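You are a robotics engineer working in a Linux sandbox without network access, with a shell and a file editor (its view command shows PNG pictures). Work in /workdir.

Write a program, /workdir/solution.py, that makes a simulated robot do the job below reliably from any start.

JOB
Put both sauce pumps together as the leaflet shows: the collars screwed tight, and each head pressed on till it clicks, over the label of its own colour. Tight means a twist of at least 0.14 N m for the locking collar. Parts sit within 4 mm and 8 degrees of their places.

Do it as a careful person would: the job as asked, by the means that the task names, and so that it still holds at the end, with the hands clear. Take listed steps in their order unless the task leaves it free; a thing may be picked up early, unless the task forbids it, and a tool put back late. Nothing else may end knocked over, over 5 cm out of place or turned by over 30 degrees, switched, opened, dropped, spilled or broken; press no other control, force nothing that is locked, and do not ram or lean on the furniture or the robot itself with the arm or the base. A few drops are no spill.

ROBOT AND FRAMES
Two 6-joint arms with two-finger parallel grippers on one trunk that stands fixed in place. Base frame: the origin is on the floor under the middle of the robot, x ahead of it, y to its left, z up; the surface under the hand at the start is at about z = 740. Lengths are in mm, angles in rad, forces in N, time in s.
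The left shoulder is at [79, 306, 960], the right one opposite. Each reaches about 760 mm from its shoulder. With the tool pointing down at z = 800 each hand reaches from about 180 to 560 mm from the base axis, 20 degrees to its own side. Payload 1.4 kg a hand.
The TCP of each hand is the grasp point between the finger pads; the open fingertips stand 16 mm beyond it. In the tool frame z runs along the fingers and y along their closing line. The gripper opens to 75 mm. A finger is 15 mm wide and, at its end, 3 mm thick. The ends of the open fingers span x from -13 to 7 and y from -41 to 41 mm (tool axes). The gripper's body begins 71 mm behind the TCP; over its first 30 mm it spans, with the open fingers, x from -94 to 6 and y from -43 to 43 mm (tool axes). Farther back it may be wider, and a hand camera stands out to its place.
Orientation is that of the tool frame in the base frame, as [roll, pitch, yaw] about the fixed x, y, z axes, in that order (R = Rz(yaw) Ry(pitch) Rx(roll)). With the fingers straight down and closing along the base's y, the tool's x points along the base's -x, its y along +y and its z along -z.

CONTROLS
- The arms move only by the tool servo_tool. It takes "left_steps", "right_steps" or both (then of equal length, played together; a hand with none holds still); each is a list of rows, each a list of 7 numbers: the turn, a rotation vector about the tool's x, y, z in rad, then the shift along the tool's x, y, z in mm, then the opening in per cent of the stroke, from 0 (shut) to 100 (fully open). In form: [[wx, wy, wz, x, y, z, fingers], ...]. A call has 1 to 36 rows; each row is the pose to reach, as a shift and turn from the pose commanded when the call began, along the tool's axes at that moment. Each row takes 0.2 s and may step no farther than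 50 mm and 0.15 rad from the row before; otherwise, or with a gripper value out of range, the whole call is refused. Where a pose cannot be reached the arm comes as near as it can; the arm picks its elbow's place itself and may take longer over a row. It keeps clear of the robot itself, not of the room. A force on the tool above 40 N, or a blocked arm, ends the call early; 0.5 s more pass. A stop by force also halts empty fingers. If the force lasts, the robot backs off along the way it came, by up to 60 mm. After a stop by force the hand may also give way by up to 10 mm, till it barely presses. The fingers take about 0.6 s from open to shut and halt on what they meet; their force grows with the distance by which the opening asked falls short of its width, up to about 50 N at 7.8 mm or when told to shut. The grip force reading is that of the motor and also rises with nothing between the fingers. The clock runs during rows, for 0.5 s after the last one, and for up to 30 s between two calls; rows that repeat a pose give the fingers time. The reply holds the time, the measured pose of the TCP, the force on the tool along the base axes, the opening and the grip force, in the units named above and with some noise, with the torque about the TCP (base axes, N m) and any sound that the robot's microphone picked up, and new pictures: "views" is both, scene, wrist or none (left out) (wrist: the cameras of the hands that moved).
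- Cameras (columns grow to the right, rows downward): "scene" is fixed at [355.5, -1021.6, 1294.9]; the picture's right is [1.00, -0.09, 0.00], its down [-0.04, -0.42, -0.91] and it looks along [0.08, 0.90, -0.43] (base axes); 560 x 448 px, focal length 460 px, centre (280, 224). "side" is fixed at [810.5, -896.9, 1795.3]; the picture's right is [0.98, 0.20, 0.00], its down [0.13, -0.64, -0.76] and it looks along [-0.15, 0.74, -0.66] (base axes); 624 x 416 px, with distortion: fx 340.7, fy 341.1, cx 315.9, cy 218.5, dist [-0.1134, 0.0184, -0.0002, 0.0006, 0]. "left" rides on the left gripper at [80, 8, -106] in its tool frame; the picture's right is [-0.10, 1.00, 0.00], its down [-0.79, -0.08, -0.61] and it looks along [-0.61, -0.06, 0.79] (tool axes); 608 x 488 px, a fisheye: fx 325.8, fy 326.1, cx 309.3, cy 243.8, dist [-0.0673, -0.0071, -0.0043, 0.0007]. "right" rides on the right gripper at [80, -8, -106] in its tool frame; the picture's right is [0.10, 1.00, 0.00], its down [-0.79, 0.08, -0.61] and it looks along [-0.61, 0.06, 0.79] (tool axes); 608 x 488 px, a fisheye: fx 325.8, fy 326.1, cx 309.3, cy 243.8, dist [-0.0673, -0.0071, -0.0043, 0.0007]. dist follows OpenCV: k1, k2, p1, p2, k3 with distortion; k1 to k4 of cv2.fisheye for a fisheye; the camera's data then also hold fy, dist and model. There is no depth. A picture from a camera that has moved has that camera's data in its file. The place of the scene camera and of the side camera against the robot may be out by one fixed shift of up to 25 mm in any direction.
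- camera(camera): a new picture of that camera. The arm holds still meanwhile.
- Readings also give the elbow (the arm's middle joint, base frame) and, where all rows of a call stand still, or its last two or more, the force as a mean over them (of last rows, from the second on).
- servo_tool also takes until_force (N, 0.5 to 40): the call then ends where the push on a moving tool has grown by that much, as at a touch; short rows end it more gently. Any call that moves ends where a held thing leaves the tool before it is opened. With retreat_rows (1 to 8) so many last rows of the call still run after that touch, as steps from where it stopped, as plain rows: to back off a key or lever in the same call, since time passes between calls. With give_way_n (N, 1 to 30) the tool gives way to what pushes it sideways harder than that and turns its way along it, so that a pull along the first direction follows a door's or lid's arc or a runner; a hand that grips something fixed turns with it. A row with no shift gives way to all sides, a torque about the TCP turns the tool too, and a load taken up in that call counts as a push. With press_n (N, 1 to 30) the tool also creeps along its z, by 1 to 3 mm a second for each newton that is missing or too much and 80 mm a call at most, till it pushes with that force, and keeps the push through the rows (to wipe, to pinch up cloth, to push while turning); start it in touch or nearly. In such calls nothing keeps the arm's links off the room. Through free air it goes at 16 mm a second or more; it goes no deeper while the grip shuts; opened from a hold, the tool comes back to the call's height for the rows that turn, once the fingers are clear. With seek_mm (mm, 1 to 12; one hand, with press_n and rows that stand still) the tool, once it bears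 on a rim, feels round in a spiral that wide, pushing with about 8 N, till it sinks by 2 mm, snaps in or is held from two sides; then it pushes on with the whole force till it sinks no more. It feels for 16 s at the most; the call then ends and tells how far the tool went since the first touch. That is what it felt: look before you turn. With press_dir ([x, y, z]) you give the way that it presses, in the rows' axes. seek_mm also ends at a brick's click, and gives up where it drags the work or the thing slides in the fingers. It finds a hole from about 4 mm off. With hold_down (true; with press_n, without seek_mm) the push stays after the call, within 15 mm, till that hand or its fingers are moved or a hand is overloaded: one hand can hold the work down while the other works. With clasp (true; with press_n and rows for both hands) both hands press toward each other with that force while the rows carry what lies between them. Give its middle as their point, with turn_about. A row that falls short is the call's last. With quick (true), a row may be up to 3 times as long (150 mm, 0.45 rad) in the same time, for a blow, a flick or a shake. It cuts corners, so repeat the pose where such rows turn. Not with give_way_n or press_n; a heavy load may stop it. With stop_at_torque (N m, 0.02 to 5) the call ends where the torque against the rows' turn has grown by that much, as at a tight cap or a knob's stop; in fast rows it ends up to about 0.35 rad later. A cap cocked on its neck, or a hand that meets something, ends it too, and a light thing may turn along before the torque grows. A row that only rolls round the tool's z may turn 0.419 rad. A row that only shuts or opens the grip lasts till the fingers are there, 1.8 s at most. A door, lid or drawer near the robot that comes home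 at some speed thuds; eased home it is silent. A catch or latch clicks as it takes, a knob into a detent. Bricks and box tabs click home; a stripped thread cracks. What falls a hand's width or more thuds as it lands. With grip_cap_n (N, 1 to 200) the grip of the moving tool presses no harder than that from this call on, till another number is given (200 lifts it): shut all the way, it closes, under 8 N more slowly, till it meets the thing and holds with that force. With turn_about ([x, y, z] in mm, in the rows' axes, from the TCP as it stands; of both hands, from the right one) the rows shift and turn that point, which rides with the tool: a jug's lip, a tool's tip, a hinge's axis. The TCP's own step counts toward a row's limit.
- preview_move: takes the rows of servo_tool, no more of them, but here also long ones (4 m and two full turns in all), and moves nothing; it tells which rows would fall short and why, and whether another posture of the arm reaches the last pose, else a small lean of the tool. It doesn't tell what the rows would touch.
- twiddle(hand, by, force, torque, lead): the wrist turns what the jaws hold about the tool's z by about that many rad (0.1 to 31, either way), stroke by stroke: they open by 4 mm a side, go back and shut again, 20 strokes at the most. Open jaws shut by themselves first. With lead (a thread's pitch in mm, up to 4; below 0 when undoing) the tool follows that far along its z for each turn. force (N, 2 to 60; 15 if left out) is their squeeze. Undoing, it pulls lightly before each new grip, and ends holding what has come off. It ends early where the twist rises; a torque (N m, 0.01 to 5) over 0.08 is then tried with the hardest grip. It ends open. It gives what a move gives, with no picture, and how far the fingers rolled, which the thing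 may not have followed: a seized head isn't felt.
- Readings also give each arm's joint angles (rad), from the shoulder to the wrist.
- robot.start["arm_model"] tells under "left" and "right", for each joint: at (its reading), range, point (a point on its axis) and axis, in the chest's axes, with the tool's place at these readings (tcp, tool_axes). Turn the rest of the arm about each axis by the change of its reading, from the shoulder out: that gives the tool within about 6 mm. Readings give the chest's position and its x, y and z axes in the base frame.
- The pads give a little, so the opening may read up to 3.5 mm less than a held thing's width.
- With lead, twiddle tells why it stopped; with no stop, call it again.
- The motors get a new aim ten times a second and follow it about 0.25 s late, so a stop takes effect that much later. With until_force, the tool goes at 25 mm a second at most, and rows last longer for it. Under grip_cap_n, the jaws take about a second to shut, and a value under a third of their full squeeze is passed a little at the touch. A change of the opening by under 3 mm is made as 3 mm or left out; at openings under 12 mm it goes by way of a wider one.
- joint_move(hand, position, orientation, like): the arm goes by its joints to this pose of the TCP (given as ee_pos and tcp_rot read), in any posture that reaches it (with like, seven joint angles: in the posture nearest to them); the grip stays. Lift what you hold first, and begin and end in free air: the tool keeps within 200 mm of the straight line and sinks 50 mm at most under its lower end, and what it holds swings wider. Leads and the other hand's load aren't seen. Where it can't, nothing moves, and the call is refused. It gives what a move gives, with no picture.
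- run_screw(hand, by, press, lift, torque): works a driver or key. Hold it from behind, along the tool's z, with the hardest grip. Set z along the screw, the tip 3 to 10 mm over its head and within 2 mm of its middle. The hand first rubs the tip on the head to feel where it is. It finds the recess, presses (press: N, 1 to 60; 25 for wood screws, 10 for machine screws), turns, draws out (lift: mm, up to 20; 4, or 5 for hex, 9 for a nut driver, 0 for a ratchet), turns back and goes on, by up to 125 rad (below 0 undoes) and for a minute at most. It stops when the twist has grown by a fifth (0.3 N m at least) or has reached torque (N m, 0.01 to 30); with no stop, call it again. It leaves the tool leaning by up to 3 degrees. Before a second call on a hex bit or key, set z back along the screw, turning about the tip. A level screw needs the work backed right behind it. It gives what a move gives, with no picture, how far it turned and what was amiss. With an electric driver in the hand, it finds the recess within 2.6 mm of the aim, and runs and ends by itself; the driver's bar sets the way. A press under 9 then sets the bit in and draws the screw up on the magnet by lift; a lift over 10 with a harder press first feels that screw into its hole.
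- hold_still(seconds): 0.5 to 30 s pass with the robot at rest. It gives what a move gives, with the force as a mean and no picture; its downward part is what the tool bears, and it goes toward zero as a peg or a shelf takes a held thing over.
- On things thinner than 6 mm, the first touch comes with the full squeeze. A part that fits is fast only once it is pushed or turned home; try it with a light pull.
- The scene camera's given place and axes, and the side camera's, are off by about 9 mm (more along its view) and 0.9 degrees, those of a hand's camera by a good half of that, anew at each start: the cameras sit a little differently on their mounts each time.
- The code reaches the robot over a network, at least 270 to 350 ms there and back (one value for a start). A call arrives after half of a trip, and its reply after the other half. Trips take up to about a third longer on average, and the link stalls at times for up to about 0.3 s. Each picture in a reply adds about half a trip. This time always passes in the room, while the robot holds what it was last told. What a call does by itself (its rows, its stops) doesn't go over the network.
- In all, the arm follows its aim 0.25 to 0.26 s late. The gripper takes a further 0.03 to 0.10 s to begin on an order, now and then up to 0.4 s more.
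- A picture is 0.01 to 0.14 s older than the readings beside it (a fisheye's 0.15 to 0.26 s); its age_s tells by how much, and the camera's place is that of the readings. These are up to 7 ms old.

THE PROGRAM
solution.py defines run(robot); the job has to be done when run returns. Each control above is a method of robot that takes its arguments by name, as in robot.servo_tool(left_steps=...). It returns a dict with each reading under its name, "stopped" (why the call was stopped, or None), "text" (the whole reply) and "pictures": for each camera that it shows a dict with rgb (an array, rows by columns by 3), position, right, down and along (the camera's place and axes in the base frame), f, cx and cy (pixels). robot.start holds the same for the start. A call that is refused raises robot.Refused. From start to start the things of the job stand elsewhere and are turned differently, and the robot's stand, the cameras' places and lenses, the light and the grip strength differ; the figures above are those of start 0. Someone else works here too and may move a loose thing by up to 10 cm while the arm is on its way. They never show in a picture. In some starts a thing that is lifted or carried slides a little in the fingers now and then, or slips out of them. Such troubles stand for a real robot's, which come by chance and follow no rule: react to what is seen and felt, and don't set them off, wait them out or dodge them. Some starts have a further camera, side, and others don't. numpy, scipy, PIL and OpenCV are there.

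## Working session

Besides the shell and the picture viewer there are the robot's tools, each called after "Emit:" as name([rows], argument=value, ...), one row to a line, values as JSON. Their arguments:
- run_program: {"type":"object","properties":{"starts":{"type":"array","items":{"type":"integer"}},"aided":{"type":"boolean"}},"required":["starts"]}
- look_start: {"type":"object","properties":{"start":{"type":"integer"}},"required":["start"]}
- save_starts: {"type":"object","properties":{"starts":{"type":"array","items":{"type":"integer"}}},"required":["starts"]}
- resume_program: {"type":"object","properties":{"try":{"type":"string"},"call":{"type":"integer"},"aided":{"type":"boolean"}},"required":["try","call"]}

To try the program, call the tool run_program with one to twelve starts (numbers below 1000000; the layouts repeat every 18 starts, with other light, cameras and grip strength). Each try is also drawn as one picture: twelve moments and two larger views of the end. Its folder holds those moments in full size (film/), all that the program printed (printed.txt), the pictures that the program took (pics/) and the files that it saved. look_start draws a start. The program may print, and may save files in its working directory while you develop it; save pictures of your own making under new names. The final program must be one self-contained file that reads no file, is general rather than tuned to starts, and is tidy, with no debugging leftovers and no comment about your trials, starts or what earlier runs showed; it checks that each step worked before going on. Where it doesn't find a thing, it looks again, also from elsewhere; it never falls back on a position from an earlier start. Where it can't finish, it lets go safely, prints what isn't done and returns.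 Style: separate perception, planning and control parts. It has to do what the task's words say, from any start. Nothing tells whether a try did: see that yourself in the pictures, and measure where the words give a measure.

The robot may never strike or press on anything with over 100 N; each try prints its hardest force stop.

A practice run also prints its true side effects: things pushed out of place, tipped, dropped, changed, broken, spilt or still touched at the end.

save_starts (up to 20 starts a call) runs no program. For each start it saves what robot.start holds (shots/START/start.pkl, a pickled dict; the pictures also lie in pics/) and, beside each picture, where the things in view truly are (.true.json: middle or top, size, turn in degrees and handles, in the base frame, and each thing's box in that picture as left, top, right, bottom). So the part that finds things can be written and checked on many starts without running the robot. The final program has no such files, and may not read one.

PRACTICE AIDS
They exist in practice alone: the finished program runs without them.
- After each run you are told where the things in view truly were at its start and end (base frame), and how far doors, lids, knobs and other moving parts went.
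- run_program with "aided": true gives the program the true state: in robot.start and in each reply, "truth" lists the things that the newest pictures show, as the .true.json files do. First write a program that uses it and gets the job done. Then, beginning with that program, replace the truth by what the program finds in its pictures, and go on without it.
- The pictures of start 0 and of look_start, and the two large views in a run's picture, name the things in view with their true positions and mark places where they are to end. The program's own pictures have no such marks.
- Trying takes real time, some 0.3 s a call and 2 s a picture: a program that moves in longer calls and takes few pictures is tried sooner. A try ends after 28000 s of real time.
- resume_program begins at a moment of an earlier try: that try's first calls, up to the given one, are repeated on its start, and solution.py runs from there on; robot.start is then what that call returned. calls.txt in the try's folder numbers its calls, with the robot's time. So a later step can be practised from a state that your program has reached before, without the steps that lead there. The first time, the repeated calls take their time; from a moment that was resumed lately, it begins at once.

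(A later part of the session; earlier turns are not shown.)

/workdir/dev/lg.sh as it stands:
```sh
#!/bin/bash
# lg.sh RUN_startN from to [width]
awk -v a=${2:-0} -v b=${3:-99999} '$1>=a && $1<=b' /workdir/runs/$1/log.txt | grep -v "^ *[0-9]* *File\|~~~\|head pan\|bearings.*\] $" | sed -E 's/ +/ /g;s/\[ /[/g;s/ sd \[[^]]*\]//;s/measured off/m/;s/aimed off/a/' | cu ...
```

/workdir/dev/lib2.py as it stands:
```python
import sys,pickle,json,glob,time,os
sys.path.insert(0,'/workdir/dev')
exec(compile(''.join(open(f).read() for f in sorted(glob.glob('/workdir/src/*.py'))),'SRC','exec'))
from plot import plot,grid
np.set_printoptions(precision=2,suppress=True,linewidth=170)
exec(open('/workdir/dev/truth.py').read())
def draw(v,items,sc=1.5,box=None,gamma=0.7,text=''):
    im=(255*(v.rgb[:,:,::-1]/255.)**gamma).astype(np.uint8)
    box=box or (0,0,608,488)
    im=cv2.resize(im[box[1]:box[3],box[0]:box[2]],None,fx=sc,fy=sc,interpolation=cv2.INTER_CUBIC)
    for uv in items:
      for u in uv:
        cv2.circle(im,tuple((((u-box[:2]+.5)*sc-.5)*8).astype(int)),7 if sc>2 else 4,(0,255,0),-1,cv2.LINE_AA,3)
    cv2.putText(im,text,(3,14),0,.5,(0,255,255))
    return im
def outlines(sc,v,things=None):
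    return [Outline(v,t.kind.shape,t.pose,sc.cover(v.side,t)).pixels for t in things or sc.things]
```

Emit:
run_program(starts=[4,5,6,7,8,9,10,11,12,13,14,15], aided=true)

```text
start 4: the program ran to its end; ended at 2381 s after 909 calls; force stops 0; side effects: none; picture: runs/037_start4/film.png
truly, at the start (base frame, mm): sauce pump stand middle [352.0, 39.0, 765.0], turned 137.0 degrees; sauce jar middle [487.0, 442.0, 796.0], turned -91.0 degrees; jar lid middle [337.0, 445.0, 754.0], turned -91.0 degrees; pump barrel middle [500.0, 360.0, 799.0], turned -91.0 degrees; pump spring middle [459.0, 288.0, 774.0], turned -91.0 degrees; pump piston middle [405.0, 362.0, 788.0], turned -91.0 degrees; sauce jar middle [455.0, -343.0, 796.0], turned 98.0 degrees; jar lid middle [338.0, -345.0, 754.0], turned -90.0 degrees; pump barrel middle [503.0, -263.0, 799.0], turned -90.0 degrees; pump spring middle [463.0, -190.0, 774.0], turned -90.0 degrees; pump piston middle [408.0, -263.0, 788.0], turned -90.0 degrees; locking collar middle [369.0, 294.0, 752.0], turned -1.0 degrees; yellow pump head middle [287.0, -442.0, 754.0], turned -85.0 degrees; locking collar middle [373.0, -195.0, 752.0], turned 0.0 degrees; red pump head middle [293.0, 346.0, 758.0], turned -91.0 degrees; right sauce pump tray middle [403.0, -275.0, 749.0], turned -90.0 degrees
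truly, at the end (base frame, mm): sauce pump stand middle [353.0, 40.0, 765.0], turned 137.0 degrees; sauce jar middle [315.0, 76.0, 798.0], turned 135.0 degrees; jar lid middle [315.0, 76.0, 855.0], turned 133.0 degrees; pump barrel middle [314.0, 76.0, 834.0], turned -137.0 degrees; pump spring middle [314.0, 76.0, 815.0], turned -139.0 degrees; pump piston middle [314.0, 77.0, 889.0], turned -153.0 degrees; sauce jar middle [391.0, 4.0, 798.0], turned 135.0 degrees; jar lid middle [391.0, 4.0, 855.0], turned -47.0 degrees; pump barrel middle [391.0, 3.0, 834.0], turned -45.0 degrees; pump spring middle [391.0, 2.0, 815.0], turned -90.0 degrees; pump piston middle [392.0, 4.0, 889.0], turned -47.0 degrees; locking collar middle [314.0, 76.0, 885.0], turned -108.0 degrees; yellow pump head middle [407.0, 20.0, 935.0], turned 137.0 degrees; locking collar middle [391.0, 3.0, 885.0], turned 13.0 degrees; red pump head middle [329.0, 93.0, 935.0], turned 137.0 degrees; left sauce pump tray middle [401.0, 374.0, 749.0], turned -91.0 degrees
83 Snag: the left arm has no clear route
909 Both pumps are together.

start 5: the program ran to its end; ended at 2415 s after 937 calls; force stops 0; side effects: none; picture: runs/037_start5/film.png
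truly, at the start (base frame, mm): sauce pump stand middle [430.0, 150.0, 765.0], turned -30.0 degrees; sauce jar middle [496.0, 529.0, 796.0], turned -84.0 degrees; jar lid middle [347.0, 514.0, 754.0], turned -84.0 degrees; pump barrel middle [519.0, 449.0, 799.0], turned -84.0 degrees; pump spring middle [487.0, 372.0, 774.0], turned -84.0 degrees; pump piston middle [425.0, 440.0, 788.0], turned -84.0 degrees; sauce jar middle [453.0, -303.0, 796.0], turned 43.0 degrees; jar lid middle [320.0, -294.0, 754.0], turned -93.0 degrees; pump barrel middle [489.0, -220.0, 799.0], turned -93.0 degrees; pump spring middle [453.0, -145.0, 774.0], turned -93.0 degrees; pump piston middle [394.0, -215.0, 788.0], turned -93.0 degrees; locking collar middle [397.0, 368.0, 752.0], turned 6.0 degrees; yellow pump head middle [325.0, -226.0, 758.0], turned -102.0 degrees; locking collar middle [363.0, -146.0, 752.0], turned -3.0 degrees; red pump head middle [315.0, 411.0, 758.0], turned -84.0 degrees; red staff t-shirt middle [438.0, -537.0, 784.0], its own corners (two of the hem, then the upper outer ends) [[429.0, -443.0, 744.0], [457.0, -547.0, 742.0], [308.0, -456.0, 752.0], [497.0, -467.0, 741.0]], the middle of its top edge [405.0, -648.0, 745.0], 12% lying open
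truly, at the end (base frame, mm): sauce pump stand middle [430.0, 150.0, 765.0], turned -30.0 degrees; sauce jar middle [385.0, 176.0, 798.0], turned -32.0 degrees; jar lid middle [385.0, 176.0, 855.0], turned -33.0 degrees; pump barrel middle [385.0, 177.0, 834.0], turned -122.0 degrees; pump piston middle [385.0, 176.0, 889.0], turned -122.0 degrees; sauce jar middle [475.0, 125.0, 798.0], turned 148.0 degrees; jar lid middle [475.0, 125.0, 855.0], turned 146.0 degrees; pump barrel middle [475.0, 124.0, 834.0], turned -32.0 degrees; locking collar middle [385.0, 177.0, 885.0], turned -85.0 degrees; yellow pump head middle [374.0, 157.0, 935.0], turned -29.0 degrees; locking collar middle [475.0, 124.0, 885.0], turned 25.0 degrees; red pump head middle [463.0, 105.0, 935.0], turned -30.0 degrees; red staff t-shirt middle [438.0, -537.0, 784.0], its own corners (two of the hem, then the upper outer ends) [[429.0, -443.0, 744.0], [457.0, -547.0, 742.0], [308.0, -456.0, 752.0], [497.0, -467.0, 741.0]], the middle of its top edge [405.0, -648.0, 745.0], 12% lying open; left sauce pump tray middle [419.0, 451.0, 749.0], turned -84.0 degrees; right sauce pump tray middle [389.0, -227.0, 749.0], turned -93.0 degrees
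937 Both pumps are together.

start 6: the program ran to its end; ended at 2240 s after 882 calls; force stops 0; side effects: none; picture: runs/037_start6/film.png
truly, at the start (base frame, mm): sauce pump stand middle [319.0, 22.0, 765.0], turned -129.0 degrees; sauce jar middle [429.0, 442.0, 796.0], turned -84.0 degrees; jar lid middle [280.0, 427.0, 754.0], turned -84.0 degrees; pump barrel middle [452.0, 361.0, 799.0], turned -84.0 degrees; pump spring middle [420.0, 285.0, 774.0], turned -84.0 degrees; pump piston middle [358.0, 352.0, 788.0], turned -84.0 degrees; sauce jar middle [448.0, -346.0, 796.0], turned -86.0 degrees; jar lid middle [298.0, -356.0, 754.0], turned -86.0 degrees; pump barrel middle [408.0, -258.0, 799.0], turned 107.0 degrees; pump spring middle [413.0, -193.0, 774.0], turned -86.0 degrees; pump piston middle [363.0, -270.0, 788.0], turned -86.0 degrees; locking collar middle [330.0, 281.0, 752.0], turned 6.0 degrees; yellow pump head middle [247.0, -266.0, 758.0], turned -45.0 degrees; locking collar middle [324.0, -204.0, 752.0], turned 4.0 degrees; red pump head middle [248.0, 323.0, 758.0], turned -84.0 degrees; left sauce pump tray middle [352.0, 363.0, 749.0], turned -84.0 degrees
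truly, at the end (base frame, mm): sauce pump stand middle [319.0, 22.0, 765.0], turned -129.0 degrees; sauce jar middle [352.0, 63.0, 798.0], turned -131.0 degrees; jar lid middle [352.0, 63.0, 855.0], turned -132.0 degrees; pump barrel middle [353.0, 64.0, 834.0], turned -131.0 degrees; pump piston middle [353.0, 63.0, 889.0], turned -134.0 degrees; sauce jar middle [287.0, -18.0, 798.0], turned -130.0 degrees; jar lid middle [287.0, -18.0, 855.0], turned -132.0 degrees; pump barrel middle [286.0, -18.0, 834.0], turned 139.0 degrees; pump piston middle [286.0, -18.0, 889.0], turned -36.0 degrees; locking collar middle [353.0, 64.0, 885.0], turned 29.0 degrees; yellow pump head middle [335.0, 77.0, 935.0], turned -129.0 degrees; locking collar middle [286.0, -18.0, 885.0], turned -8.0 degrees; red pump head middle [268.0, -4.0, 935.0], turned -128.0 degrees; left sauce pump tray middle [352.0, 364.0, 749.0], turned -84.0 degrees; right sauce pump tray middle [359.0, -282.0, 749.0], turned -86.0 degrees; red staff t-shirt middle [388.0, -587.0, 784.0], its own corners (two of the hem, then the upper outer ends) [[379.0, -493.0, 744.0], [407.0, -597.0, 742.0], [258.0, -506.0, 752.0], [447.0, -517.0, 741.0]], the middle of its top edge [355.0, -698.0, 745.0], 12% lying open
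882 Both pumps are together.

start 7: the program ran to its end; ended at 2202 s after 829 calls; force stops 0; side effects: none; picture: runs/037_start7/film.png
truly, at the start (base frame, mm): sauce pump stand middle [298.0, 181.0, 765.0], turned 157.0 degrees; sauce jar middle [434.0, 619.0, 796.0], turned -91.0 degrees; jar lid middle [284.0, 621.0, 754.0], turned -91.0 degrees; pump barrel middle [448.0, 537.0, 799.0], turned -91.0 degrees; pump spring middle [407.0, 464.0, 774.0], turned -91.0 degrees; pump piston middle [353.0, 538.0, 788.0], turned -91.0 degrees; sauce jar middle [438.0, -195.0, 796.0], turned -90.0 degrees; jar lid middle [322.0, -208.0, 754.0], turned 67.0 degrees; pump barrel middle [415.0, -282.0, 795.0], turned -46.0 degrees; pump spring middle [413.0, -40.0, 774.0], turned -90.0 degrees; pump piston middle [358.0, -113.0, 788.0], turned -90.0 degrees; locking collar middle [317.0, 470.0, 752.0], turned -1.0 degrees; yellow pump head middle [258.0, -103.0, 758.0], turned 149.0 degrees; locking collar middle [323.0, -45.0, 752.0], turned 0.0 degrees; red pump head middle [240.0, 521.0, 758.0], turned -91.0 degrees; left sauce pump tray middle [348.0, 550.0, 749.0], turned -91.0 degrees
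truly, at the end (base frame, mm): sauce pump stand middle [298.0, 181.0, 765.0], turned 157.0 degrees; sauce jar middle [249.0, 201.0, 798.0], turned -24.0 degrees; jar lid middle [249.0, 201.0, 855.0], turned 154.0 degrees; pump barrel middle [248.0, 201.0, 834.0], turned -115.0 degrees; pump piston middle [248.0, 201.0, 889.0], turned -160.0 degrees; sauce jar middle [346.0, 161.0, 798.0], turned -25.0 degrees; jar lid middle [346.0, 161.0, 855.0], turned 153.0 degrees; pump barrel middle [344.0, 160.0, 834.0], turned -27.0 degrees; pump spring middle [344.0, 159.0, 815.0], turned -67.0 degrees; pump piston middle [345.0, 161.0, 889.0], turned -56.0 degrees; locking collar middle [248.0, 201.0, 885.0], turned -80.0 degrees; yellow pump head middle [353.0, 182.0, 935.0], turned 157.0 degrees; locking collar middle [344.0, 160.0, 885.0], turned 26.0 degrees; red pump head middle [257.0, 221.0, 936.0], turned 156.0 degrees; red staff t-shirt middle [388.0, -437.0, 784.0], its own corners (two of the hem, then the upper outer ends) [[379.0, -343.0, 744.0], [407.0, -447.0, 742.0], [258.0, -356.0, 752.0], [447.0, -367.0, 741.0]], the middle of its top edge [355.0, -548.0, 745.0], 12% lying open; left sauce pump tray middle [348.0, 550.0, 749.0], turned -91.0 degrees
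829 Both pumps are together.

start 8: the program ran to its end; ended at 342 s after 112 calls; force stops 0; side effects: pumps jar chilli is still touched; picture: runs/037_start8/film.png
truly, at the start (base frame, mm): sauce pump stand middle [386.0, 75.0, 765.0], turned -178.0 degrees; sauce jar middle [433.0, 430.0, 796.0], turned -78.0 degrees; jar lid middle [287.0, 398.0, 754.0], turned -78.0 degrees; pump barrel middle [465.0, 353.0, 799.0], turned -78.0 degrees; pump spring middle [442.0, 274.0, 774.0], turned -78.0 degrees; pump piston middle [373.0, 333.0, 788.0], turned -78.0 degrees; sauce jar middle [438.0, -345.0, 796.0], turned -90.0 degrees; jar lid middle [288.0, -345.0, 754.0], turned -90.0 degrees; pump barrel middle [398.0, -436.0, 795.0], turned 79.0 degrees; pump spring middle [413.0, -190.0, 774.0], turned -90.0 degrees; pump piston middle [358.0, -263.0, 788.0], turned -90.0 degrees; locking collar middle [353.0, 259.0, 752.0], turned 12.0 degrees; yellow pump head middle [246.0, -245.0, 758.0], turned -90.0 degrees; locking collar middle [323.0, -195.0, 752.0], turned 0.0 degrees; red pump head middle [267.0, 292.0, 758.0], turned -78.0 degrees; right sauce pump tray middle [353.0, -275.0, 749.0], turned -90.0 degrees
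truly, at the end (base frame, mm): sauce pump stand middle [386.0, 75.0, 765.0], turned -178.0 degrees; sauce jar middle [436.0, 78.0, 798.0], turned -178.0 degrees; jar lid middle [287.0, 398.0, 754.0], turned -78.0 degrees; pump barrel middle [465.0, 353.0, 799.0], turned -78.0 degrees; pump piston middle [373.0, 333.0, 788.0], turned -78.0 degrees; sauce jar middle [321.0, -402.0, 967.0], turned -105.0 degrees; jar lid middle [288.0, -345.0, 754.0], turned -90.0 degrees; pump barrel middle [398.0, -436.0, 795.0], turned 79.0 degrees; pump spring middle [413.0, -190.0, 774.0], turned -90.0 degrees; pump piston middle [358.0, -263.0, 788.0], turned -90.0 degrees; locking collar middle [353.0, 259.0, 752.0], turned 12.0 degrees; yellow pump head middle [246.0, -245.0, 758.0], turned -90.0 degrees; locking collar middle [323.0, -195.0, 752.0], turned 0.0 degrees; red pump head middle [267.0, 292.0, 758.0], turned -78.0 degrees; right sauce pump tray middle [353.0, -275.0, 749.0], turned -90.0 degrees; red staff t-shirt middle [388.0, -587.0, 784.0], its own corners (two of the hem, then the upper outer ends) [[379.0, -493.0, 744.0], [407.0, -597.0, 742.0], [258.0, -506.0, 752.0], [447.0, -517.0, 741.0]], the middle of its top edge [355.0, -698.0, 745.0], 12% lying open
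98 Snag: the left arm stopped: out of reach
100 Snag: the left arm stopped: out of reach
102 Snag: the left arm stopped: out of reach
104 Snag: the left arm stopped: out of reach
107 Snag: the left arm stopped: out of reach
108 Snag: the left arm stopped: out of reach
108 Giving up: 6 attempts were in vain
112 Not done: fitting the red pump's jar; fitting the yellow pump's lid; fitting the red pump's lid; fitting the yellow pump's barrel; fitting the red pump's barrel; fitting the yellow pump's spring; fitting the red pump's spring; fitting the yellow pump's piston; fitting the red pump's piston; fitting the yellow pump's collar; screwing the yellow pump's collar tight; fitting the red pump's collar; screwing the red pump's collar tight; fitting the yellow pump's head; fitting the red pump's head

start 9: the program did not end by itself; ended at 149 s after 47 calls; force stops 0; side effects: none; picture: runs/037_start9/film.png
truly, at the start (base frame, mm): sauce pump stand middle [375.0, 181.0, 765.0], turned 78.0 degrees; sauce jar middle [582.0, 602.0, 796.0], turned -92.0 degrees; jar lid middle [432.0, 608.0, 754.0], turned -92.0 degrees; pump barrel middle [593.0, 519.0, 799.0], turned -92.0 degrees; pump spring middle [550.0, 448.0, 774.0], turned -92.0 degrees; pump piston middle [498.0, 523.0, 788.0], turned -92.0 degrees; sauce jar middle [538.0, -245.0, 796.0], turned -90.0 degrees; jar lid middle [418.0, -247.0, 754.0], turned 113.0 degrees; pump barrel middle [534.0, -343.0, 795.0], turned -72.0 degrees; pump spring middle [513.0, -90.0, 774.0], turned -90.0 degrees; pump piston middle [458.0, -163.0, 788.0], turned -90.0 degrees; locking collar middle [460.0, 457.0, 752.0], turned -2.0 degrees; yellow pump head middle [352.0, -161.0, 758.0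], turned -101.0 degrees; locking collar middle [423.0, -95.0, 752.0], turned 0.0 degrees; red pump head middle [385.0, 510.0, 758.0], turned -92.0 degrees; red staff t-shirt middle [488.0, -487.0, 784.0], its own corners (two of the hem, then the upper outer ends) [[479.0, -393.0, 744.0], [507.0, -497.0, 742.0], [358.0, -406.0, 752.0], [547.0, -417.0, 741.0]], the middle of its top edge [455.0, -598.0, 745.0], 12% lying open
truly, at the end (base frame, mm): sauce pump stand middle [375.0, 181.0, 765.0], turned 78.0 degrees; sauce jar middle [582.0, 602.0, 796.0], turned -92.0 degrees; jar lid middle [432.0, 608.0, 754.0], turned -92.0 degrees; pump barrel middle [593.0, 519.0, 799.0], turned -92.0 degrees; pump spring middle [550.0, 448.0, 774.0], turned -92.0 degrees; pump piston middle [498.0, 523.0, 788.0], turned -92.0 degrees; sauce jar middle [538.0, -245.0, 796.0], turned -90.0 degrees; jar lid middle [418.0, -247.0, 754.0], turned 113.0 degrees; pump barrel middle [534.0, -343.0, 795.0], turned -72.0 degrees; pump spring middle [513.0, -90.0, 774.0], turned -90.0 degrees; pump piston middle [458.0, -163.0, 788.0], turned -90.0 degrees; locking collar middle [460.0, 457.0, 752.0], turned -2.0 degrees; yellow pump head middle [352.0, -161.0, 758.0], turned -101.0 degrees; locking collar middle [423.0, -95.0, 752.0], turned 0.0 degrees; red pump head middle [385.0, 510.0, 758.0], turned -92.0 degrees; left sauce pump tray middle [494.0, 535.0, 749.0], turned -92.0 degrees

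start 10: the program ran to its end; ended at 4134 s after 1516 calls; force stops 0; side effects: none; picture: runs/037_start10/film.png
truly, at the start (base frame, mm): sauce pump stand middle [471.0, 129.0, 765.0], turned 38.0 degrees; sauce jar middle [589.0, 493.0, 796.0], turned -94.0 degrees; jar lid middle [440.0, 504.0, 754.0], turned -94.0 degrees; pump barrel middle [598.0, 410.0, 799.0], turned -94.0 degrees; pump spring middle [553.0, 340.0, 774.0], turned -94.0 degrees; pump piston middle [503.0, 417.0, 788.0], turned -94.0 degrees; sauce jar middle [556.0, -306.0, 796.0], turned 76.0 degrees; jar lid middle [382.0, -291.0, 754.0], turned -173.0 degrees; pump barrel middle [583.0, -385.0, 795.0], turned 180.0 degrees; pump spring middle [563.0, -140.0, 774.0], turned -90.0 degrees; pump piston middle [508.0, -213.0, 788.0], turned -90.0 degrees; locking collar middle [463.0, 352.0, 752.0], turned -4.0 degrees; yellow pump head middle [396.0, -195.0, 758.0], turned -90.0 degrees; locking collar middle [473.0, -145.0, 752.0], turned 0.0 degrees; red pump head middle [390.0, 408.0, 758.0], turned -94.0 degrees; left sauce pump tray middle [499.0, 430.0, 749.0], turned -94.0 degrees
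truly, at the end (base frame, mm): sauce pump stand middle [472.0, 129.0, 765.0], turned 38.0 degrees; sauce jar middle [513.0, 160.0, 798.0], turned -144.0 degrees; jar lid middle [513.0, 160.0, 855.0], turned -146.0 degrees; pump barrel middle [514.0, 160.0, 834.0], turned -145.0 degrees; pump piston middle [514.0, 160.0, 889.0], turned -136.0 degrees; sauce jar middle [431.0, 97.0, 798.0], turned 36.0 degrees; jar lid middle [431.0, 97.0, 855.0], turned -146.0 degrees; pump barrel middle [432.0, 97.0, 834.0], turned -145.0 degrees; pump spring middle [432.0, 97.0, 815.0], turned -42.0 degrees; pump piston middle [432.0, 96.0, 889.0], turned -51.0 degrees; locking collar middle [514.0, 160.0, 885.0], turned -93.0 degrees; yellow pump head middle [447.0, 79.0, 934.0], turned 39.0 degrees; locking collar middle [432.0, 97.0, 885.0], turned 8.0 degrees; red pump head middle [527.0, 142.0, 935.0], turned 38.0 degrees; left sauce pump tray middle [499.0, 429.0, 749.0], turned -94.0 degrees; red staff t-shirt middle [538.0, -537.0, 784.0], its own corners (two of the hem, then the upper outer ends) [[529.0, -443.0, 744.0], [557.0, -547.0, 742.0], [408.0, -456.0, 752.0], [597.0, -467.0, 741.0]], the middle of its top edge [505.0, -648.0, 745.0], 12% lying open
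51 Snag: the jar is not where it was
123 Snag: the jar does not sit right
182 Snag: a part slipped out of the left hand
355 Snag: a part slipped out of the right hand
457 Snag: a part slipped out of the left hand
757 Snag: the piston does not go in
924 Snag: the piston does not go in
1516 Both pumps are together.

start 11: the program ran to its end; ended at 2629 s after 981 calls; force stops 0; side effects: none; picture: runs/037_start11/film.png
truly, at the start (base frame, mm): sauce pump stand middle [394.0, 97.0, 765.0], turned -180.0 degrees; sauce jar middle [478.0, 440.0, 796.0], turned -81.0 degrees; jar lid middle [330.0, 415.0, 754.0], turned -81.0 degrees; pump barrel middle [507.0, 361.0, 799.0], turned -81.0 degrees; pump spring middle [479.0, 283.0, 774.0], turned -81.0 degrees; pump piston middle [413.0, 346.0, 788.0], turned -81.0 degrees; sauce jar middle [479.0, -404.0, 796.0], turned -90.0 degrees; jar lid middle [287.0, -397.0, 754.0], turned 8.0 degrees; pump barrel middle [494.0, -321.0, 799.0], turned -90.0 degrees; pump spring middle [454.0, -249.0, 774.0], turned -90.0 degrees; pump piston middle [399.0, -322.0, 788.0], turned -90.0 degrees; locking collar middle [389.0, 273.0, 752.0], turned 9.0 degrees; yellow pump head middle [287.0, -304.0, 758.0], turned -90.0 degrees; locking collar middle [364.0, -254.0, 752.0], turned 0.0 degrees; red pump head middle [305.0, 310.0, 758.0], turned -81.0 degrees; left sauce pump tray middle [406.0, 357.0, 749.0], turned -81.0 degrees
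truly, at the end (base frame, mm): sauce pump stand middle [394.0, 97.0, 765.0], turned -180.0 degrees; sauce jar middle [446.0, 98.0, 798.0], turned 178.0 degrees; jar lid middle [446.0, 98.0, 855.0], turned 177.0 degrees; pump barrel middle [446.0, 97.0, 834.0], turned -92.0 degrees; pump piston middle [446.0, 98.0, 889.0], turned -123.0 degrees; sauce jar middle [342.0, 97.0, 798.0], turned -1.0 degrees; jar lid middle [342.0, 97.0, 855.0], turned 177.0 degrees; pump barrel middle [341.0, 97.0, 834.0], turned -3.0 degrees; pump spring middle [340.0, 97.0, 815.0], turned -34.0 degrees; pump piston middle [341.0, 97.0, 889.0], turned -44.0 degrees; locking collar middle [446.0, 97.0, 885.0], turned 19.0 degrees; yellow pump head middle [446.0, 120.0, 935.0], turned 180.0 degrees; locking collar middle [341.0, 97.0, 885.0], turned 31.0 degrees; red pump head middle [341.0, 119.0, 935.0], turned 180.0 degrees; left sauce pump tray middle [406.0, 357.0, 749.0], turned -81.0 degrees; right sauce pump tray middle [394.0, -334.0, 749.0], turned -90.0 degrees
84 Snag: the jar does not sit right
124 Snag: the left arm stopped: out of reach
242 Snag: the left arm stopped: out of reach
981 Both pumps are together.

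start 12: the program ran to its end; ended at 198 s after 53 calls; force stops 0; side effects: none; picture: runs/037_start12/film.png
truly, at the start (base frame, mm): sauce pump stand middle [353.0, 135.0, 765.0], turned 100.0 degrees; sauce jar middle [470.0, 588.0, 796.0], turned -84.0 degrees; jar lid middle [321.0, 571.0, 754.0], turned -84.0 degrees; pump barrel middle [494.0, 508.0, 799.0], turned -84.0 degrees; pump spring middle [463.0, 431.0, 774.0], turned -84.0 degrees; pump piston middle [400.0, 498.0, 788.0], turned -84.0 degrees; sauce jar middle [468.0, -248.0, 796.0], turned -41.0 degrees; jar lid middle [335.0, -228.0, 754.0], turned -14.0 degrees; pump barrel middle [502.0, -164.0, 799.0], turned -88.0 degrees; pump spring middle [460.0, -92.0, 774.0], turned -88.0 degrees; pump piston middle [407.0, -166.0, 788.0], turned -88.0 degrees; locking collar middle [373.0, 426.0, 752.0], turned 6.0 degrees; yellow pump head middle [294.0, -152.0, 758.0], turned -88.0 degrees; locking collar middle [370.0, -99.0, 752.0], turned 2.0 degrees; red pump head middle [290.0, 467.0, 758.0], turned -84.0 degrees; red staff t-shirt middle [438.0, -487.0, 784.0], its own corners (two of the hem, then the upper outer ends) [[429.0, -393.0, 744.0], [457.0, -497.0, 742.0], [308.0, -406.0, 752.0], [497.0, -417.0, 741.0]], the middle of its top edge [405.0, -598.0, 745.0], 12% lying open
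truly, at the end (base frame, mm): sauce pump stand middle [353.0, 135.0, 765.0], turned 100.0 degrees; sauce jar middle [470.0, 588.0, 796.0], turned -84.0 degrees; jar lid middle [321.0, 571.0, 754.0], turned -84.0 degrees; pump barrel middle [494.0, 508.0, 799.0], turned -84.0 degrees; pump spring middle [463.0, 431.0, 774.0], turned -84.0 degrees; pump piston middle [400.0, 498.0, 788.0], turned -84.0 degrees; sauce jar middle [468.0, -248.0, 796.0], turned -41.0 degrees; jar lid middle [335.0, -228.0, 754.0], turned -14.0 degrees; pump barrel middle [502.0, -164.0, 799.0], turned -88.0 degrees; pump spring middle [460.0, -92.0, 774.0], turned -88.0 degrees; pump piston middle [407.0, -166.0, 788.0], turned -88.0 degrees; locking collar middle [373.0, 426.0, 752.0], turned 6.0 degrees; yellow pump head middle [294.0, -152.0, 758.0], turned -88.0 degrees; locking collar middle [370.0, -99.0, 752.0], turned 2.0 degrees; red pump head middle [290.0, 467.0, 758.0], turned -84.0 degrees; red staff t-shirt middle [438.0, -487.0, 784.0], its own corners (two of the hem, then the upper outer ends) [[429.0, -393.0, 744.0], [457.0, -497.0, 742.0], [308.0, -406.0, 752.0], [497.0, -417.0, 741.0]], the middle of its top edge [405.0, -598.0, 745.0], 12% lying open
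51 Snag: the right arm stopped: out of reach
53 Snag: zero-size array to reduction operation minimum which has no identity
53 Snag: zero-size array to reduction operation minimum which has no identity
53 Snag: zero-size array to reduction operation minimum which has no identity
53 Snag: zero-size array to reduction operation minimum which has no identity
53 Snag: zero-size array to reduction operation minimum which has no identity
53 Giving up: 6 attempts were in vain
53 Not done: the whole job

start 13: the program ran to its end; ended at 2747 s after 991 calls; force stops 0; side effects: none; picture: runs/037_start13/film.png
truly, at the start (base frame, mm): sauce pump stand middle [363.0, 66.0, 765.0], turned 8.0 degrees; sauce jar middle [454.0, 373.0, 796.0], turned -95.0 degrees; jar lid middle [304.0, 387.0, 754.0], turned -95.0 degrees; pump barrel middle [461.0, 290.0, 799.0], turned -95.0 degrees; pump spring middle [415.0, 221.0, 774.0], turned -95.0 degrees; pump piston middle [367.0, 299.0, 788.0], turned -95.0 degrees; sauce jar middle [412.0, -426.0, 796.0], turned 91.0 degrees; jar lid middle [248.0, -383.0, 754.0], turned -153.0 degrees; pump barrel middle [462.0, -329.0, 799.0], turned -93.0 degrees; pump spring middle [425.0, -254.0, 774.0], turned -93.0 degrees; pump piston middle [367.0, -325.0, 788.0], turned -93.0 degrees; locking collar middle [326.0, 234.0, 752.0], turned -5.0 degrees; yellow pump head middle [256.0, -302.0, 758.0], turned -93.0 degrees; locking collar middle [335.0, -255.0, 752.0], turned -3.0 degrees; red pump head middle [253.0, 291.0, 758.0], turned -95.0 degrees; right sauce pump tray middle [362.0, -336.0, 749.0], turned -93.0 degrees
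truly, at the end (base frame, mm): sauce pump stand middle [363.0, 66.0, 765.0], turned 8.0 degrees; sauce jar middle [415.0, 73.0, 798.0], turned -174.0 degrees; jar lid middle [415.0, 73.0, 855.0], turned -173.0 degrees; pump barrel middle [414.0, 73.0, 834.0], turned -175.0 degrees; pump piston middle [414.0, 73.0, 889.0], turned -137.0 degrees; sauce jar middle [311.0, 58.0, 798.0], turned -173.0 degrees; jar lid middle [311.0, 58.0, 855.0], turned 5.0 degrees; pump barrel middle [310.0, 57.0, 834.0], turned 5.0 degrees; pump spring middle [310.0, 57.0, 815.0], turned -80.0 degrees; pump piston middle [310.0, 57.0, 889.0], turned -40.0 degrees; locking collar middle [414.0, 73.0, 885.0], turned 5.0 degrees; yellow pump head middle [313.0, 36.0, 935.0], turned 9.0 degrees; locking collar middle [310.0, 57.0, 885.0], turned 14.0 degrees; red pump head middle [418.0, 51.0, 935.0], turned 9.0 degrees; right sauce pump tray middle [362.0, -336.0, 749.0], turned -93.0 degrees; left sauce pump tray middle [363.0, 311.0, 749.0], turned -95.0 degrees
125 Snag: the jar does not sit right
696 Snag: the collar is not in its mouth
991 Both pumps are together.

start 14: the program ran to its end; ended at 2361 s after 871 calls; force stops 0; side effects: none; picture: runs/037_start14/film.png
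truly, at the start (base frame, mm): sauce pump stand middle [333.0, 34.0, 765.0], turned 113.0 degrees; sauce jar middle [505.0, 430.0, 796.0], turned -88.0 degrees; jar lid middle [355.0, 424.0, 754.0], turned -88.0 degrees; pump barrel middle [523.0, 349.0, 799.0], turned -88.0 degrees; pump spring middle [487.0, 274.0, 774.0], turned -88.0 degrees; pump piston middle [429.0, 345.0, 788.0], turned -88.0 degrees; sauce jar middle [511.0, -351.0, 796.0], turned -84.0 degrees; jar lid middle [373.0, -379.0, 754.0], turned -64.0 degrees; pump barrel middle [469.0, -275.0, 799.0], turned -77.0 degrees; pump spring middle [470.0, -199.0, 774.0], turned -84.0 degrees; pump piston middle [423.0, -277.0, 788.0], turned -84.0 degrees; locking collar middle [396.0, 276.0, 752.0], turned 2.0 degrees; yellow pump head middle [306.0, -261.0, 758.0], turned 142.0 degrees; locking collar middle [381.0, -213.0, 752.0], turned 6.0 degrees; red pump head middle [317.0, 322.0, 758.0], turned -88.0 degrees; right sauce pump tray middle [420.0, -290.0, 749.0], turned -84.0 degrees
truly, at the end (base frame, mm): sauce pump stand middle [332.0, 34.0, 765.0], turned 113.0 degrees; sauce jar middle [312.0, 81.0, 798.0], turned -69.0 degrees; jar lid middle [312.0, 81.0, 855.0], turned -71.0 degrees; pump barrel middle [312.0, 80.0, 834.0], turned -159.0 degrees; pump spring middle [313.0, 80.0, 815.0], turned -144.0 degrees; pump piston middle [313.0, 81.0, 889.0], turned -130.0 degrees; sauce jar middle [353.0, -14.0, 798.0], turned -69.0 degrees; jar lid middle [353.0, -14.0, 855.0], turned 110.0 degrees; pump barrel middle [354.0, -15.0, 834.0], turned -70.0 degrees; pump spring middle [353.0, -16.0, 815.0], turned -55.0 degrees; pump piston middle [354.0, -15.0, 889.0], turned -36.0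 degrees; locking collar middle [312.0, 80.0, 885.0], turned -93.0 degrees; yellow pump head middle [375.0, -6.0, 935.0], turned 113.0 degrees; locking collar middle [354.0, -15.0, 885.0], turned -28.0 degrees; red pump head middle [333.0, 89.0, 935.0], turned 113.0 degrees; left sauce pump tray middle [423.0, 357.0, 749.0], turned -88.0 degrees
871 Both pumps are together.

start 15: the program ran to its end; ended at 2401 s after 909 calls; force stops 0; side effects: none; picture: runs/037_start15/film.png
truly, at the start (base frame, mm): sauce pump stand middle [335.0, 7.0, 765.0], turned -167.0 degrees; sauce jar middle [519.0, 427.0, 796.0], turned -97.0 degrees; jar lid middle [370.0, 445.0, 754.0], turned -97.0 degrees; pump barrel middle [525.0, 344.0, 799.0], turned -97.0 degrees; pump spring middle [476.0, 276.0, 774.0], turned -97.0 degrees; pump piston middle [430.0, 355.0, 788.0], turned -97.0 degrees; sauce jar middle [460.0, -347.0, 796.0], turned -148.0 degrees; jar lid middle [338.0, -345.0, 754.0], turned -90.0 degrees; pump barrel middle [368.0, -439.0, 795.0], turned -11.0 degrees; pump spring middle [463.0, -190.0, 774.0], turned -90.0 degrees; pump piston middle [408.0, -263.0, 788.0], turned -90.0 degrees; locking collar middle [388.0, 292.0, 752.0], turned -7.0 degrees; yellow pump head middle [278.0, -285.0, 758.0], turned -90.0 degrees; locking collar middle [373.0, -195.0, 752.0], turned 0.0 degrees; red pump head middle [317.0, 350.0, 758.0], turned -97.0 degrees; right sauce pump tray middle [403.0, -275.0, 749.0], turned -90.0 degrees
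truly, at the end (base frame, mm): sauce pump stand middle [335.0, 7.0, 765.0], turned -167.0 degrees; sauce jar middle [386.0, 18.0, 798.0], turned -169.0 degrees; jar lid middle [386.0, 18.0, 855.0], turned -171.0 degrees; pump barrel middle [385.0, 18.0, 834.0], turned -169.0 degrees; pump piston middle [385.0, 17.0, 889.0], turned -155.0 degrees; sauce jar middle [285.0, -4.0, 798.0], turned 11.0 degrees; jar lid middle [285.0, -4.0, 855.0], turned 9.0 degrees; pump barrel middle [285.0, -4.0, 834.0], turned 100.0 degrees; pump piston middle [284.0, -3.0, 889.0], turned -37.0 degrees; locking collar middle [385.0, 18.0, 885.0], turned -98.0 degrees; yellow pump head middle [380.0, 39.0, 935.0], turned -167.0 degrees; locking collar middle [285.0, -4.0, 885.0], turned 0.0 degrees; red pump head middle [280.0, 18.0, 935.0], turned -168.0 degrees; left sauce pump tray middle [427.0, 368.0, 749.0], turned -97.0 degrees; right sauce pump tray middle [403.0, -275.0, 749.0], turned -90.0 degrees; red staff t-shirt middle [438.0, -587.0, 784.0], its own corners (two of the hem, then the upper outer ends) [[429.0, -493.0, 744.0], [457.0, -597.0, 742.0], [308.0, -506.0, 752.0], [497.0, -517.0, 741.0]], the middle of its top edge [405.0, -698.0, 745.0], 12% lying open
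190 Snag: the lid is not where it was
909 Both pumps are together.
```

```bash
cd /workdir; for s in 8 9 12; do echo "== $s"; cat runs/037_start$s/printed.txt | tail -5 | cut -c1-300; done; tail -3 runs/037_start10/log.txt | cut -c1-200; tail -2 runs/037_start4/log.txt; echo; dev/lg.sh 037_start9 0 999 200 | tail -30; cat runs/037_start9/calls.txt | tail -5 | cut -c1-200; ls runs/037_start9
```

```text
== 8
104 Snag: the left arm stopped: out of reach
107 Snag: the left arm stopped: out of reach
108 Snag: the left arm stopped: out of reach
108 Giving up: 6 attempts were in vain
112 Not done: fitting the red pump's jar; fitting the yellow pump's lid; fitting the red pump's lid; fitting the yellow pump's barrel; fitting the red pump's barrel; fitting the yellow pump's spring; fitting the red pump's spring; fitting the yellow pump's piston; fitting the red pump's piston; fitt
== 9
== 12
53 Snag: zero-size array to reduction operation minimum which has no identity
53 Snag: zero-size array to reduction operation minimum which has no identity
53 Snag: zero-size array to reduction operation minimum which has no identity
53 Giving up: 6 attempts were in vain
53 Not done: the whole job
1515 >>> Done: fitting the red pump's head
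1516 >>> Both pumps are together.
1516 CHECKPOINT end t 4134.1 wall 6633 cpu 284
 909 >>> Both pumps are together.
 909 CHECKPOINT end t 2381.0 wall 4541 cpu 211

 0 CHECKPOINT start t None wall 0 cpu 0
 39 look l 
 42 look l 
 45 look l 
 47 look l 
43 139.1 s servo_tool
44 142.7 s servo_tool
45 143.7 s servo_tool
46 148.0 s servo_tool
47 149.0 s servo_tool
calls.txt
ck_0.pkl
film
film.png
log.txt
pics
printed.txt
solution.py
```

```bash
cd /workdir; dev/lg.sh 037_start8 80 112 260; echo; dev/lg.sh 037_start12 30 60 220
```

```text
 81 look r *stand:0.63/130 *jar:0.72/74
 82 look l *stand:0.80/357 *jar:0.66/134
 82 m [-1.8 1.6 -43.4] rot [0.2 0.3 -0.1] q 0.68 st 0.0 | jar [436 78 798] y-178 t0 sta [386 75 765] y-178 t0
 83 >>> Done: fitting the yellow pump's jar
 83 CHECKPOINT fitting the red pump's jar t 265.3 wall 609 cpu 75
 83 TAKE jar right at [438. -350. 745.] tilt 0 pitch 10 cost 0.8 h 80
 86 look r *jar:0.83/143
 88 look r *jar:0.81/162
 90 look r *jar:0.69/185
 93 gripped 57.6 15.6 place [14.1 -0. 94.9] F [-0.5 -0.3 0.5] M [0.01 0. -0.03]
 95 look r *jar:0.73/159
 97 look r *stand:0.66/70
 98 ! servo_tool None ["left hand out of reach, approached as far as the arm can: row 18 (row 18: the arm would meet the robot's body; short by 5.0 mm and 0.035 rad)"] 69.5 57.6
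 98 >>> Snag: the left arm stopped: out of reach
 98 at do > bring > call_watcher > watch > take_post > travel > follow > play
 98 truth sta [386 75 765] y-178 t0 jar [436 78 798] y-178 t0 lid [287 398 754] y-78 t0 bar [465 353 799] y-78 t0 spr [442 274 774] y-78 t0 pis [373 333 788] y-78 t0 jar [329 76 853] y2 t1 lid [288 -345 754] y-90 t0 bar [398 -436 795] y79 t0 spr [413 -190 774]
 98 CHECKPOINT snag t 315.2 wall 675 cpu 81
 100 ! servo_tool None ["left hand out of reach, approached as far as the arm can: row 2 (row 2: the arm would meet the robot's body; short by 4.0 mm and 0.035 rad)"] 69.5 57.6
 100 >>> Snag: the left arm stopped: out of reach
 100 at recover > withdraw > withdraw > travel > follow > play
 100 truth sta [386 75 765] y-178 t0 jar [436 78 798] y-178 t0 lid [287 398 754] y-78 t0 bar [465 353 799] y-78 t0 spr [442 274 774] y-78 t0 pis [373 333 788] y-78 t0 jar [329 76 853] y2 t1 lid [288 -345 754] y-90 t0 bar [398 -436 795] y79 t0 spr [413 -190 774
 100 CHECKPOINT snag t 318.8 wall 680 cpu 82
 102 ! servo_tool None ["left hand out of reach, approached as far as the arm can: row 1 (row 1: the arm would meet the robot's body; short by 6.0 mm and 0.052 rad)"] 69.5 57.6
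 102 >>> Snag: the left arm stopped: out of reach
 102 at recover > withdraw > withdraw > travel > follow > play
 102 truth sta [386 75 765] y-178 t0 jar [436 78 798] y-178 t0 lid [287 398 754] y-78 t0 bar [465 353 799] y-78 t0 spr [442 274 774] y-78 t0 pis [373 333 788] y-78 t0 jar [329 76 853] y2 t1 lid [288 -345 754] y-90 t0 bar [398 -436 795] y79 t0 spr [413 -190 774
 102 CHECKPOINT snag t 322.6 wall 685 cpu 82
 104 ! servo_tool None ["left hand out of reach, approached as far as the arm can: row 1 (row 1: the arm would meet the robot's body; short by 6.0 mm and 0.052 rad)"] 69.5 57.6
 104 >>> Snag: the left arm stopped: out of reach
 104 at recover > withdraw > withdraw > travel > follow > play
 104 truth sta [386 75 765] y-178 t0 jar [436 78 798] y-178 t0 lid [287 398 754] y-78 t0 bar [465 353 799] y-78 t0 spr [442 274 774] y-78 t0 pis [373 333 788] y-78 t0 jar [329 76 853] y2 t1 lid [288 -345 754] y-90 t0 bar [398 -436 795] y79 t0 spr [413 -190 774
 104 CHECKPOINT snag t 326.6 wall 691 cpu 82
 107 ! servo_tool None ["left hand out of reach, approached as far as the arm can: row 1 (row 1: the arm would meet the robot's body; short by 6.0 mm and 0.052 rad)"] 69.5 57.6
 107 >>> Snag: the left arm stopped: out of reach
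 107 at recover > withdraw > withdraw > travel > follow > play
 107 truth sta [386 75 765] y-178 t0 jar [436 78 798] y-178 t0 lid [287 398 754] y-78 t0 bar [465 353 799] y-78 t0 spr [442 274 774] y-78 t0 pis [373 333 788] y-78 t0 jar [329 76 853] y2 t1 lid [288 -345 754] y-90 t0 bar [398 -436 795] y79 t0 spr [413 -190 774
 107 CHECKPOINT snag t 335.9 wall 705 cpu 82
 108 ! servo_tool None ["left hand out of reach, approached as far as the arm can: row 1 (row 1: the arm would meet the robot's body; short by 5.0 mm and 0.052 rad)"] 69.5 57.6
 108 >>> Snag: the left arm stopped: out of reach
 108 at recover > withdraw > withdraw > travel > follow > play
 108 truth sta [386 75 765] y-178 t0 jar [436 78 798] y-178 t0 lid [287 398 754] y-78 t0 bar [465 353 799] y-78 t0 spr [442 274 774] y-78 t0 pis [373 333 788] y-78 t0 jar [329 76 853] y2 t1 lid [288 -345 754] y-90 t0 bar [398 -436 795] y79 t0 spr [413 -190 774
 108 CHECKPOINT snag t 337.0 wall 706 cpu 82
 108 >>> Giving up: 6 attempts were in vain
 109 ! servo_tool None ["left hand out of reach, approached as far as the arm can: row 1 (row 1: the arm would meet the robot's body; short by 6.0 mm and 0.052 rad)"] 69.5 57.6
 110 ! servo_tool None ["left hand out of reach, approached as far as the arm can: row 1 (row 1: the arm would meet the robot's body; short by 5.0 mm and 0.052 rad)"] 69.5 57.6
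 111 ! servo_tool None ["left hand out of reach, approached as far as the arm can: row 1 (row 1: the arm would meet the robot's body; short by 6.0 mm and 0.052 rad)"] 69.5 57.6
 112 ! servo_tool None ["left hand out of reach, approached as far as the arm can: row 1 (row 1: the arm would meet the robot's body; short by 5.0 mm and 0.052 rad)"] 69.5 57.6
 112 >>> Not done: fitting the red pump's jar; fitting the yellow pump's lid; fitting the red pump's lid; fitting the yellow pump's barrel; fitting the red pump's barrel; fitting the yellow pump's spring; fitting the red pump's spring; fitting the yellow pump'
 112 CHECKPOINT end t 341.5 wall 714 cpu 83

 39 look l 
 41 bearings 0.65/225 [-0.5 -6.8 -3.4 4.3 -3.9 11. ] ASTRAY
 41 look l 
 44 look l 
 44 finds yellow head 19 views [314 -154 744]/t0:0.71 [676 241 740]/t0:0.15
 44 finds red head 19 views [317 469 744]/t0:0.71 [677 243 740]/t0:0.15
 44 finds jar 19 views [466 -252 744]/t0:0.74 [475 588 744]/t0:0.52 [484 -253 744]/t0:0.33
 46 look l 
 46 finds lid 20 views [324 572 744]/t0:0.61 [333 -230 744]/t0:0.58 [704 41 740]/t0:0.47
 49 look l 
 51 ! servo_tool None ["right hand out of reach, approached as far as the arm can: row 16 (row 16: the arm would meet the robot's body; short by 3.0 mm and 0.052 rad)"] 75.2 75.2
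 51 >>> Snag: the right arm stopped: out of reach
 51 at survey > search > take_finds > fill_in > take_post > travel > follow > play
 51 truth sta [353 135 765] y100 t0 jar [470 588 796] y-84 t0 lid [321 571 754] y-84 t0 bar [494 508 799] y-84 t0 spr [463 431 774] y-84 t0 pis [400 498 788] y-84 t0 jar [468 -248 796] y-41 t0 lid [335 -228 754] y-14 t0 
 51 CHECKPOINT snag t 192.1 wall 391 cpu 47
 53 >>> Snag: zero-size array to reduction operation minimum which has no identity
 53 at recover > find_again > search > _amin
 53 truth sta [353 135 765] y100 t0 jar [470 588 796] y-84 t0 lid [321 571 754] y-84 t0 bar [494 508 799] y-84 t0 spr [463 431 774] y-84 t0 pis [400 498 788] y-84 t0 jar [468 -248 796] y-41 t0 lid [335 -228 754] y-14 t0 
 53 CHECKPOINT snag t 197.8 wall 397 cpu 47
 53 >>> Snag: zero-size array to reduction operation minimum which has no identity
 53 at recover > find_again > search > _amin
 53 truth sta [353 135 765] y100 t0 jar [470 588 796] y-84 t0 lid [321 571 754] y-84 t0 bar [494 508 799] y-84 t0 spr [463 431 774] y-84 t0 pis [400 498 788] y-84 t0 jar [468 -248 796] y-41 t0 lid [335 -228 754] y-14 t0 
 53 CHECKPOINT snag t 197.8 wall 397 cpu 47
 53 >>> Snag: zero-size array to reduction operation minimum which has no identity
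 53 at recover > find_again > search > _amin
 53 truth sta [353 135 765] y100 t0 jar [470 588 796] y-84 t0 lid [321 571 754] y-84 t0 bar [494 508 799] y-84 t0 spr [463 431 774] y-84 t0 pis [400 498 788] y-84 t0 jar [468 -248 796] y-41 t0 lid [335 -228 754] y-14 t0 
 53 CHECKPOINT snag t 197.8 wall 397 cpu 47
 53 >>> Snag: zero-size array to reduction operation minimum which has no identity
 53 at recover > find_again > search > _amin
 53 truth sta [353 135 765] y100 t0 jar [470 588 796] y-84 t0 lid [321 571 754] y-84 t0 bar [494 508 799] y-84 t0 spr [463 431 774] y-84 t0 pis [400 498 788] y-84 t0 jar [468 -248 796] y-41 t0 lid [335 -228 754] y-14 t0 
 53 CHECKPOINT snag t 197.8 wall 397 cpu 47
 53 >>> Snag: zero-size array to reduction operation minimum which has no identity
 53 at recover > find_again > search > _amin
 53 truth sta [353 135 765] y100 t0 jar [470 588 796] y-84 t0 lid [321 571 754] y-84 t0 bar [494 508 799] y-84 t0 spr [463 431 774] y-84 t0 pis [400 498 788] y-84 t0 jar [468 -248 796] y-41 t0 lid [335 -228 754] y-14 t0 
 53 CHECKPOINT snag t 197.8 wall 397 cpu 47
 53 >>> Giving up: 6 attempts were in vain
 53 >>> Not done: the whole job
 53 CHECKPOINT end t 197.8 wall 397 cpu 47
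```

```bash
cd /workdir; export OMP_NUM_THREADS=1 OPENBLAS_NUM_THREADS=1; grep -h "meet the robot" runs/0*/log.txt | cut -c1-200 | awk '{$2="";print}' | cut -c1-180 | head -20; ls dev | tr '\n' ' '; cat dev/vw.py | head -30; free -g
```

```text
124  servo_tool None ["left hand out of reach, approached as far as the arm can: row 12 (row 12: the arm would meet the robot's body; short by 3.0 mm and 0.017 rad)"] 69.6 57.6
242  servo_tool None ["left hand out of reach, approached as far as the arm can: row 18 (row 18: the arm would meet the robot's body; short by 4.0 mm and 0.0 rad)"] 70.4 57.2
51  servo_tool None ["right hand out of reach, approached as far as the arm can: row 16 (row 16: the arm would meet the robot's body; short by 3.0 mm and 0.052 rad)"] 75.2 75.2
98  servo_tool None ["left hand out of reach, approached as far as the arm can: row 18 (row 18: the arm would meet the robot's body; short by 5.0 mm and 0.035 rad)"] 69.5 57.6
100  servo_tool None ["left hand out of reach, approached as far as the arm can: row 2 (row 2: the arm would meet the robot's body; short by 4.0 mm and 0.035 rad)"] 69.5 57.6
102  servo_tool None ["left hand out of reach, approached as far as the arm can: row 1 (row 1: the arm would meet the robot's body; short by 6.0 mm and 0.052 rad)"] 69.5 57.6
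104  servo_tool None ["left hand out of reach, approached as far as the arm can: row 1 (row 1: the arm would meet the robot's body; short by 6.0 mm and 0.052 rad)"] 69.5 57.6
107  servo_tool None ["left hand out of reach, approached as far as the arm can: row 1 (row 1: the arm would meet the robot's body; short by 6.0 mm and 0.052 rad)"] 69.5 57.6
108  servo_tool None ["left hand out of reach, approached as far as the arm can: row 1 (row 1: the arm would meet the robot's body; short by 5.0 mm and 0.052 rad)"] 69.5 57.6
109  servo_tool None ["left hand out of reach, approached as far as the arm can: row 1 (row 1: the arm would meet the robot's body; short by 6.0 mm and 0.052 rad)"] 69.5 57.6
110  servo_tool None ["left hand out of reach, approached as far as the arm can: row 1 (row 1: the arm would meet the robot's body; short by 5.0 mm and 0.052 rad)"] 69.5 57.6
111  servo_tool None ["left hand out of reach, approached as far as the arm can: row 1 (row 1: the arm would meet the robot's body; short by 6.0 mm and 0.052 rad)"] 69.5 57.6
112  servo_tool None ["left hand out of reach, approached as far as the arm can: row 1 (row 1: the arm would meet the robot's body; short by 5.0 mm and 0.052 rad)"] 69.5 57.6
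ba.pkl baH.pkl base.py build.sh cam.py dims.py ed.py fing.pkl kin.py lg.sh lib.py lib2.py lib3.py models.py old plot.py rect.py rel.pkl src_ok036 src_old1 st.py t1.py t10.py t11.py t12.py t13.py t14.py t15.py t16.py t17.py t18.py t19.py t2.py t20.py t21.py t22.py t23.py t24.py t25.py t26.py t27.py t28.py t29.py t3.py t30.py t31.py t32.py t33.py t34.py t4.py t5.py t6.py t7.py t8.py t9.py truth.py views0.pkl views1.pkl vw.py x_a.py x_cal.py x_creep.py x_harness.py x_survey.py # usage: vw.py run n1,n2,.. [half-size] [scale] [overlay 0/1] [cols]
exec(open('/workdir/dev/lib2.py').read())
ALLK={k.name:k for k in (STAND,*TRAYS.values(),JAR,LID,BARREL,SPRING,PISTON,COLLAR,*HEADS.values())}
def load_looks(run):
    d=glob.glob(f'/workdir/runs/{run}*')[0];L=pickle.load(open(d+'/looks.pkl','rb'))
    pics=sorted(glob.glob(d+'/pics/*.png'),key=lambda f:int(os.path.basename(f).split('_')[0]))
    if 'k' in L[0]:
        for l in L: l['file']=pics[l['k']]
    else:
        for l,p in zip(L,pics[-len(L):]): l['file']=p
    return {l['n']:l for l in L}
def view_of(l):
    f,c,dist=l['lens']
    v=View(dict(rgb=cv2.imread(l['file'])[:,:,::-1],f=f[0],fy=f[1],cx=c[0],cy=c[1],dist=dist,position=l['camera'][:3,3],right=l['camera'][:3,0],down=l['camera'][:3,1],along=l['camera'][:3,2]),l['side'],None)
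    return v
def cover_of(l,but):
    return Bulk([pc for i,(n,p,fo,lost,h) in enumerate(l['things']) if i!=but and not lost for pc in ALLK[n].shape.bulk(p).pieces]+[pc for t,o in l['tools'].values() for pc in gripper_bulk(t,o).pieces])
def show(l,half=90,sc=2.5,overlay=1):
    v=view_of(l);fo=[(n,p) for n,p,f,_,h in l['things'] if f]
    held=[(n,p) for n,p,f,_,h in l['things'] if h]
    items=[Outline(v,ALLK[n].shape,p,cover_of(l,i)).pixels for i,(n,p,f,lost,h) in enumerate(l['things']) if not lost] if overlay else []
    box=None
    if half and fo:
        n,p=(held or fo)[-1];u=v.project(apply(p,EZ*(8 if held else ALLK[n].height*float(os.environ.get("ZF",.6)))));u=np.clip(u,(half,half*.8),(608-half,488-half*.8)).astype(int)
        box=(u[0]-half,u[1]-int(half*.8),u[0]+half,u[1]+int(half*.8))
    return draw(v,items,sc,box,0.7,'%d %s'%(l['n'],l['side']))
if __name__=='__main__':
    a=sys.argv;L=load_looks(a[1]);half=int(a[3]) if len(a)>3 else 90;sc=float(a[4]) if len(a)>4 else 2.5
    ov=[int(c) for c in a[5]] if len(a)>5 else [1]
    cv2.imwrite('/workdir/v/a.jpg',grid([show(L[int(n)],half,sc,o) for n in a[2].split(',') for o in ov],int(a[6]) if len(a)>6 else 2),[1,88])
               total        used        free      shared  buff/cache   available
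Mem:               3           0           3           0           0           3
Swap:              0           0           0
```

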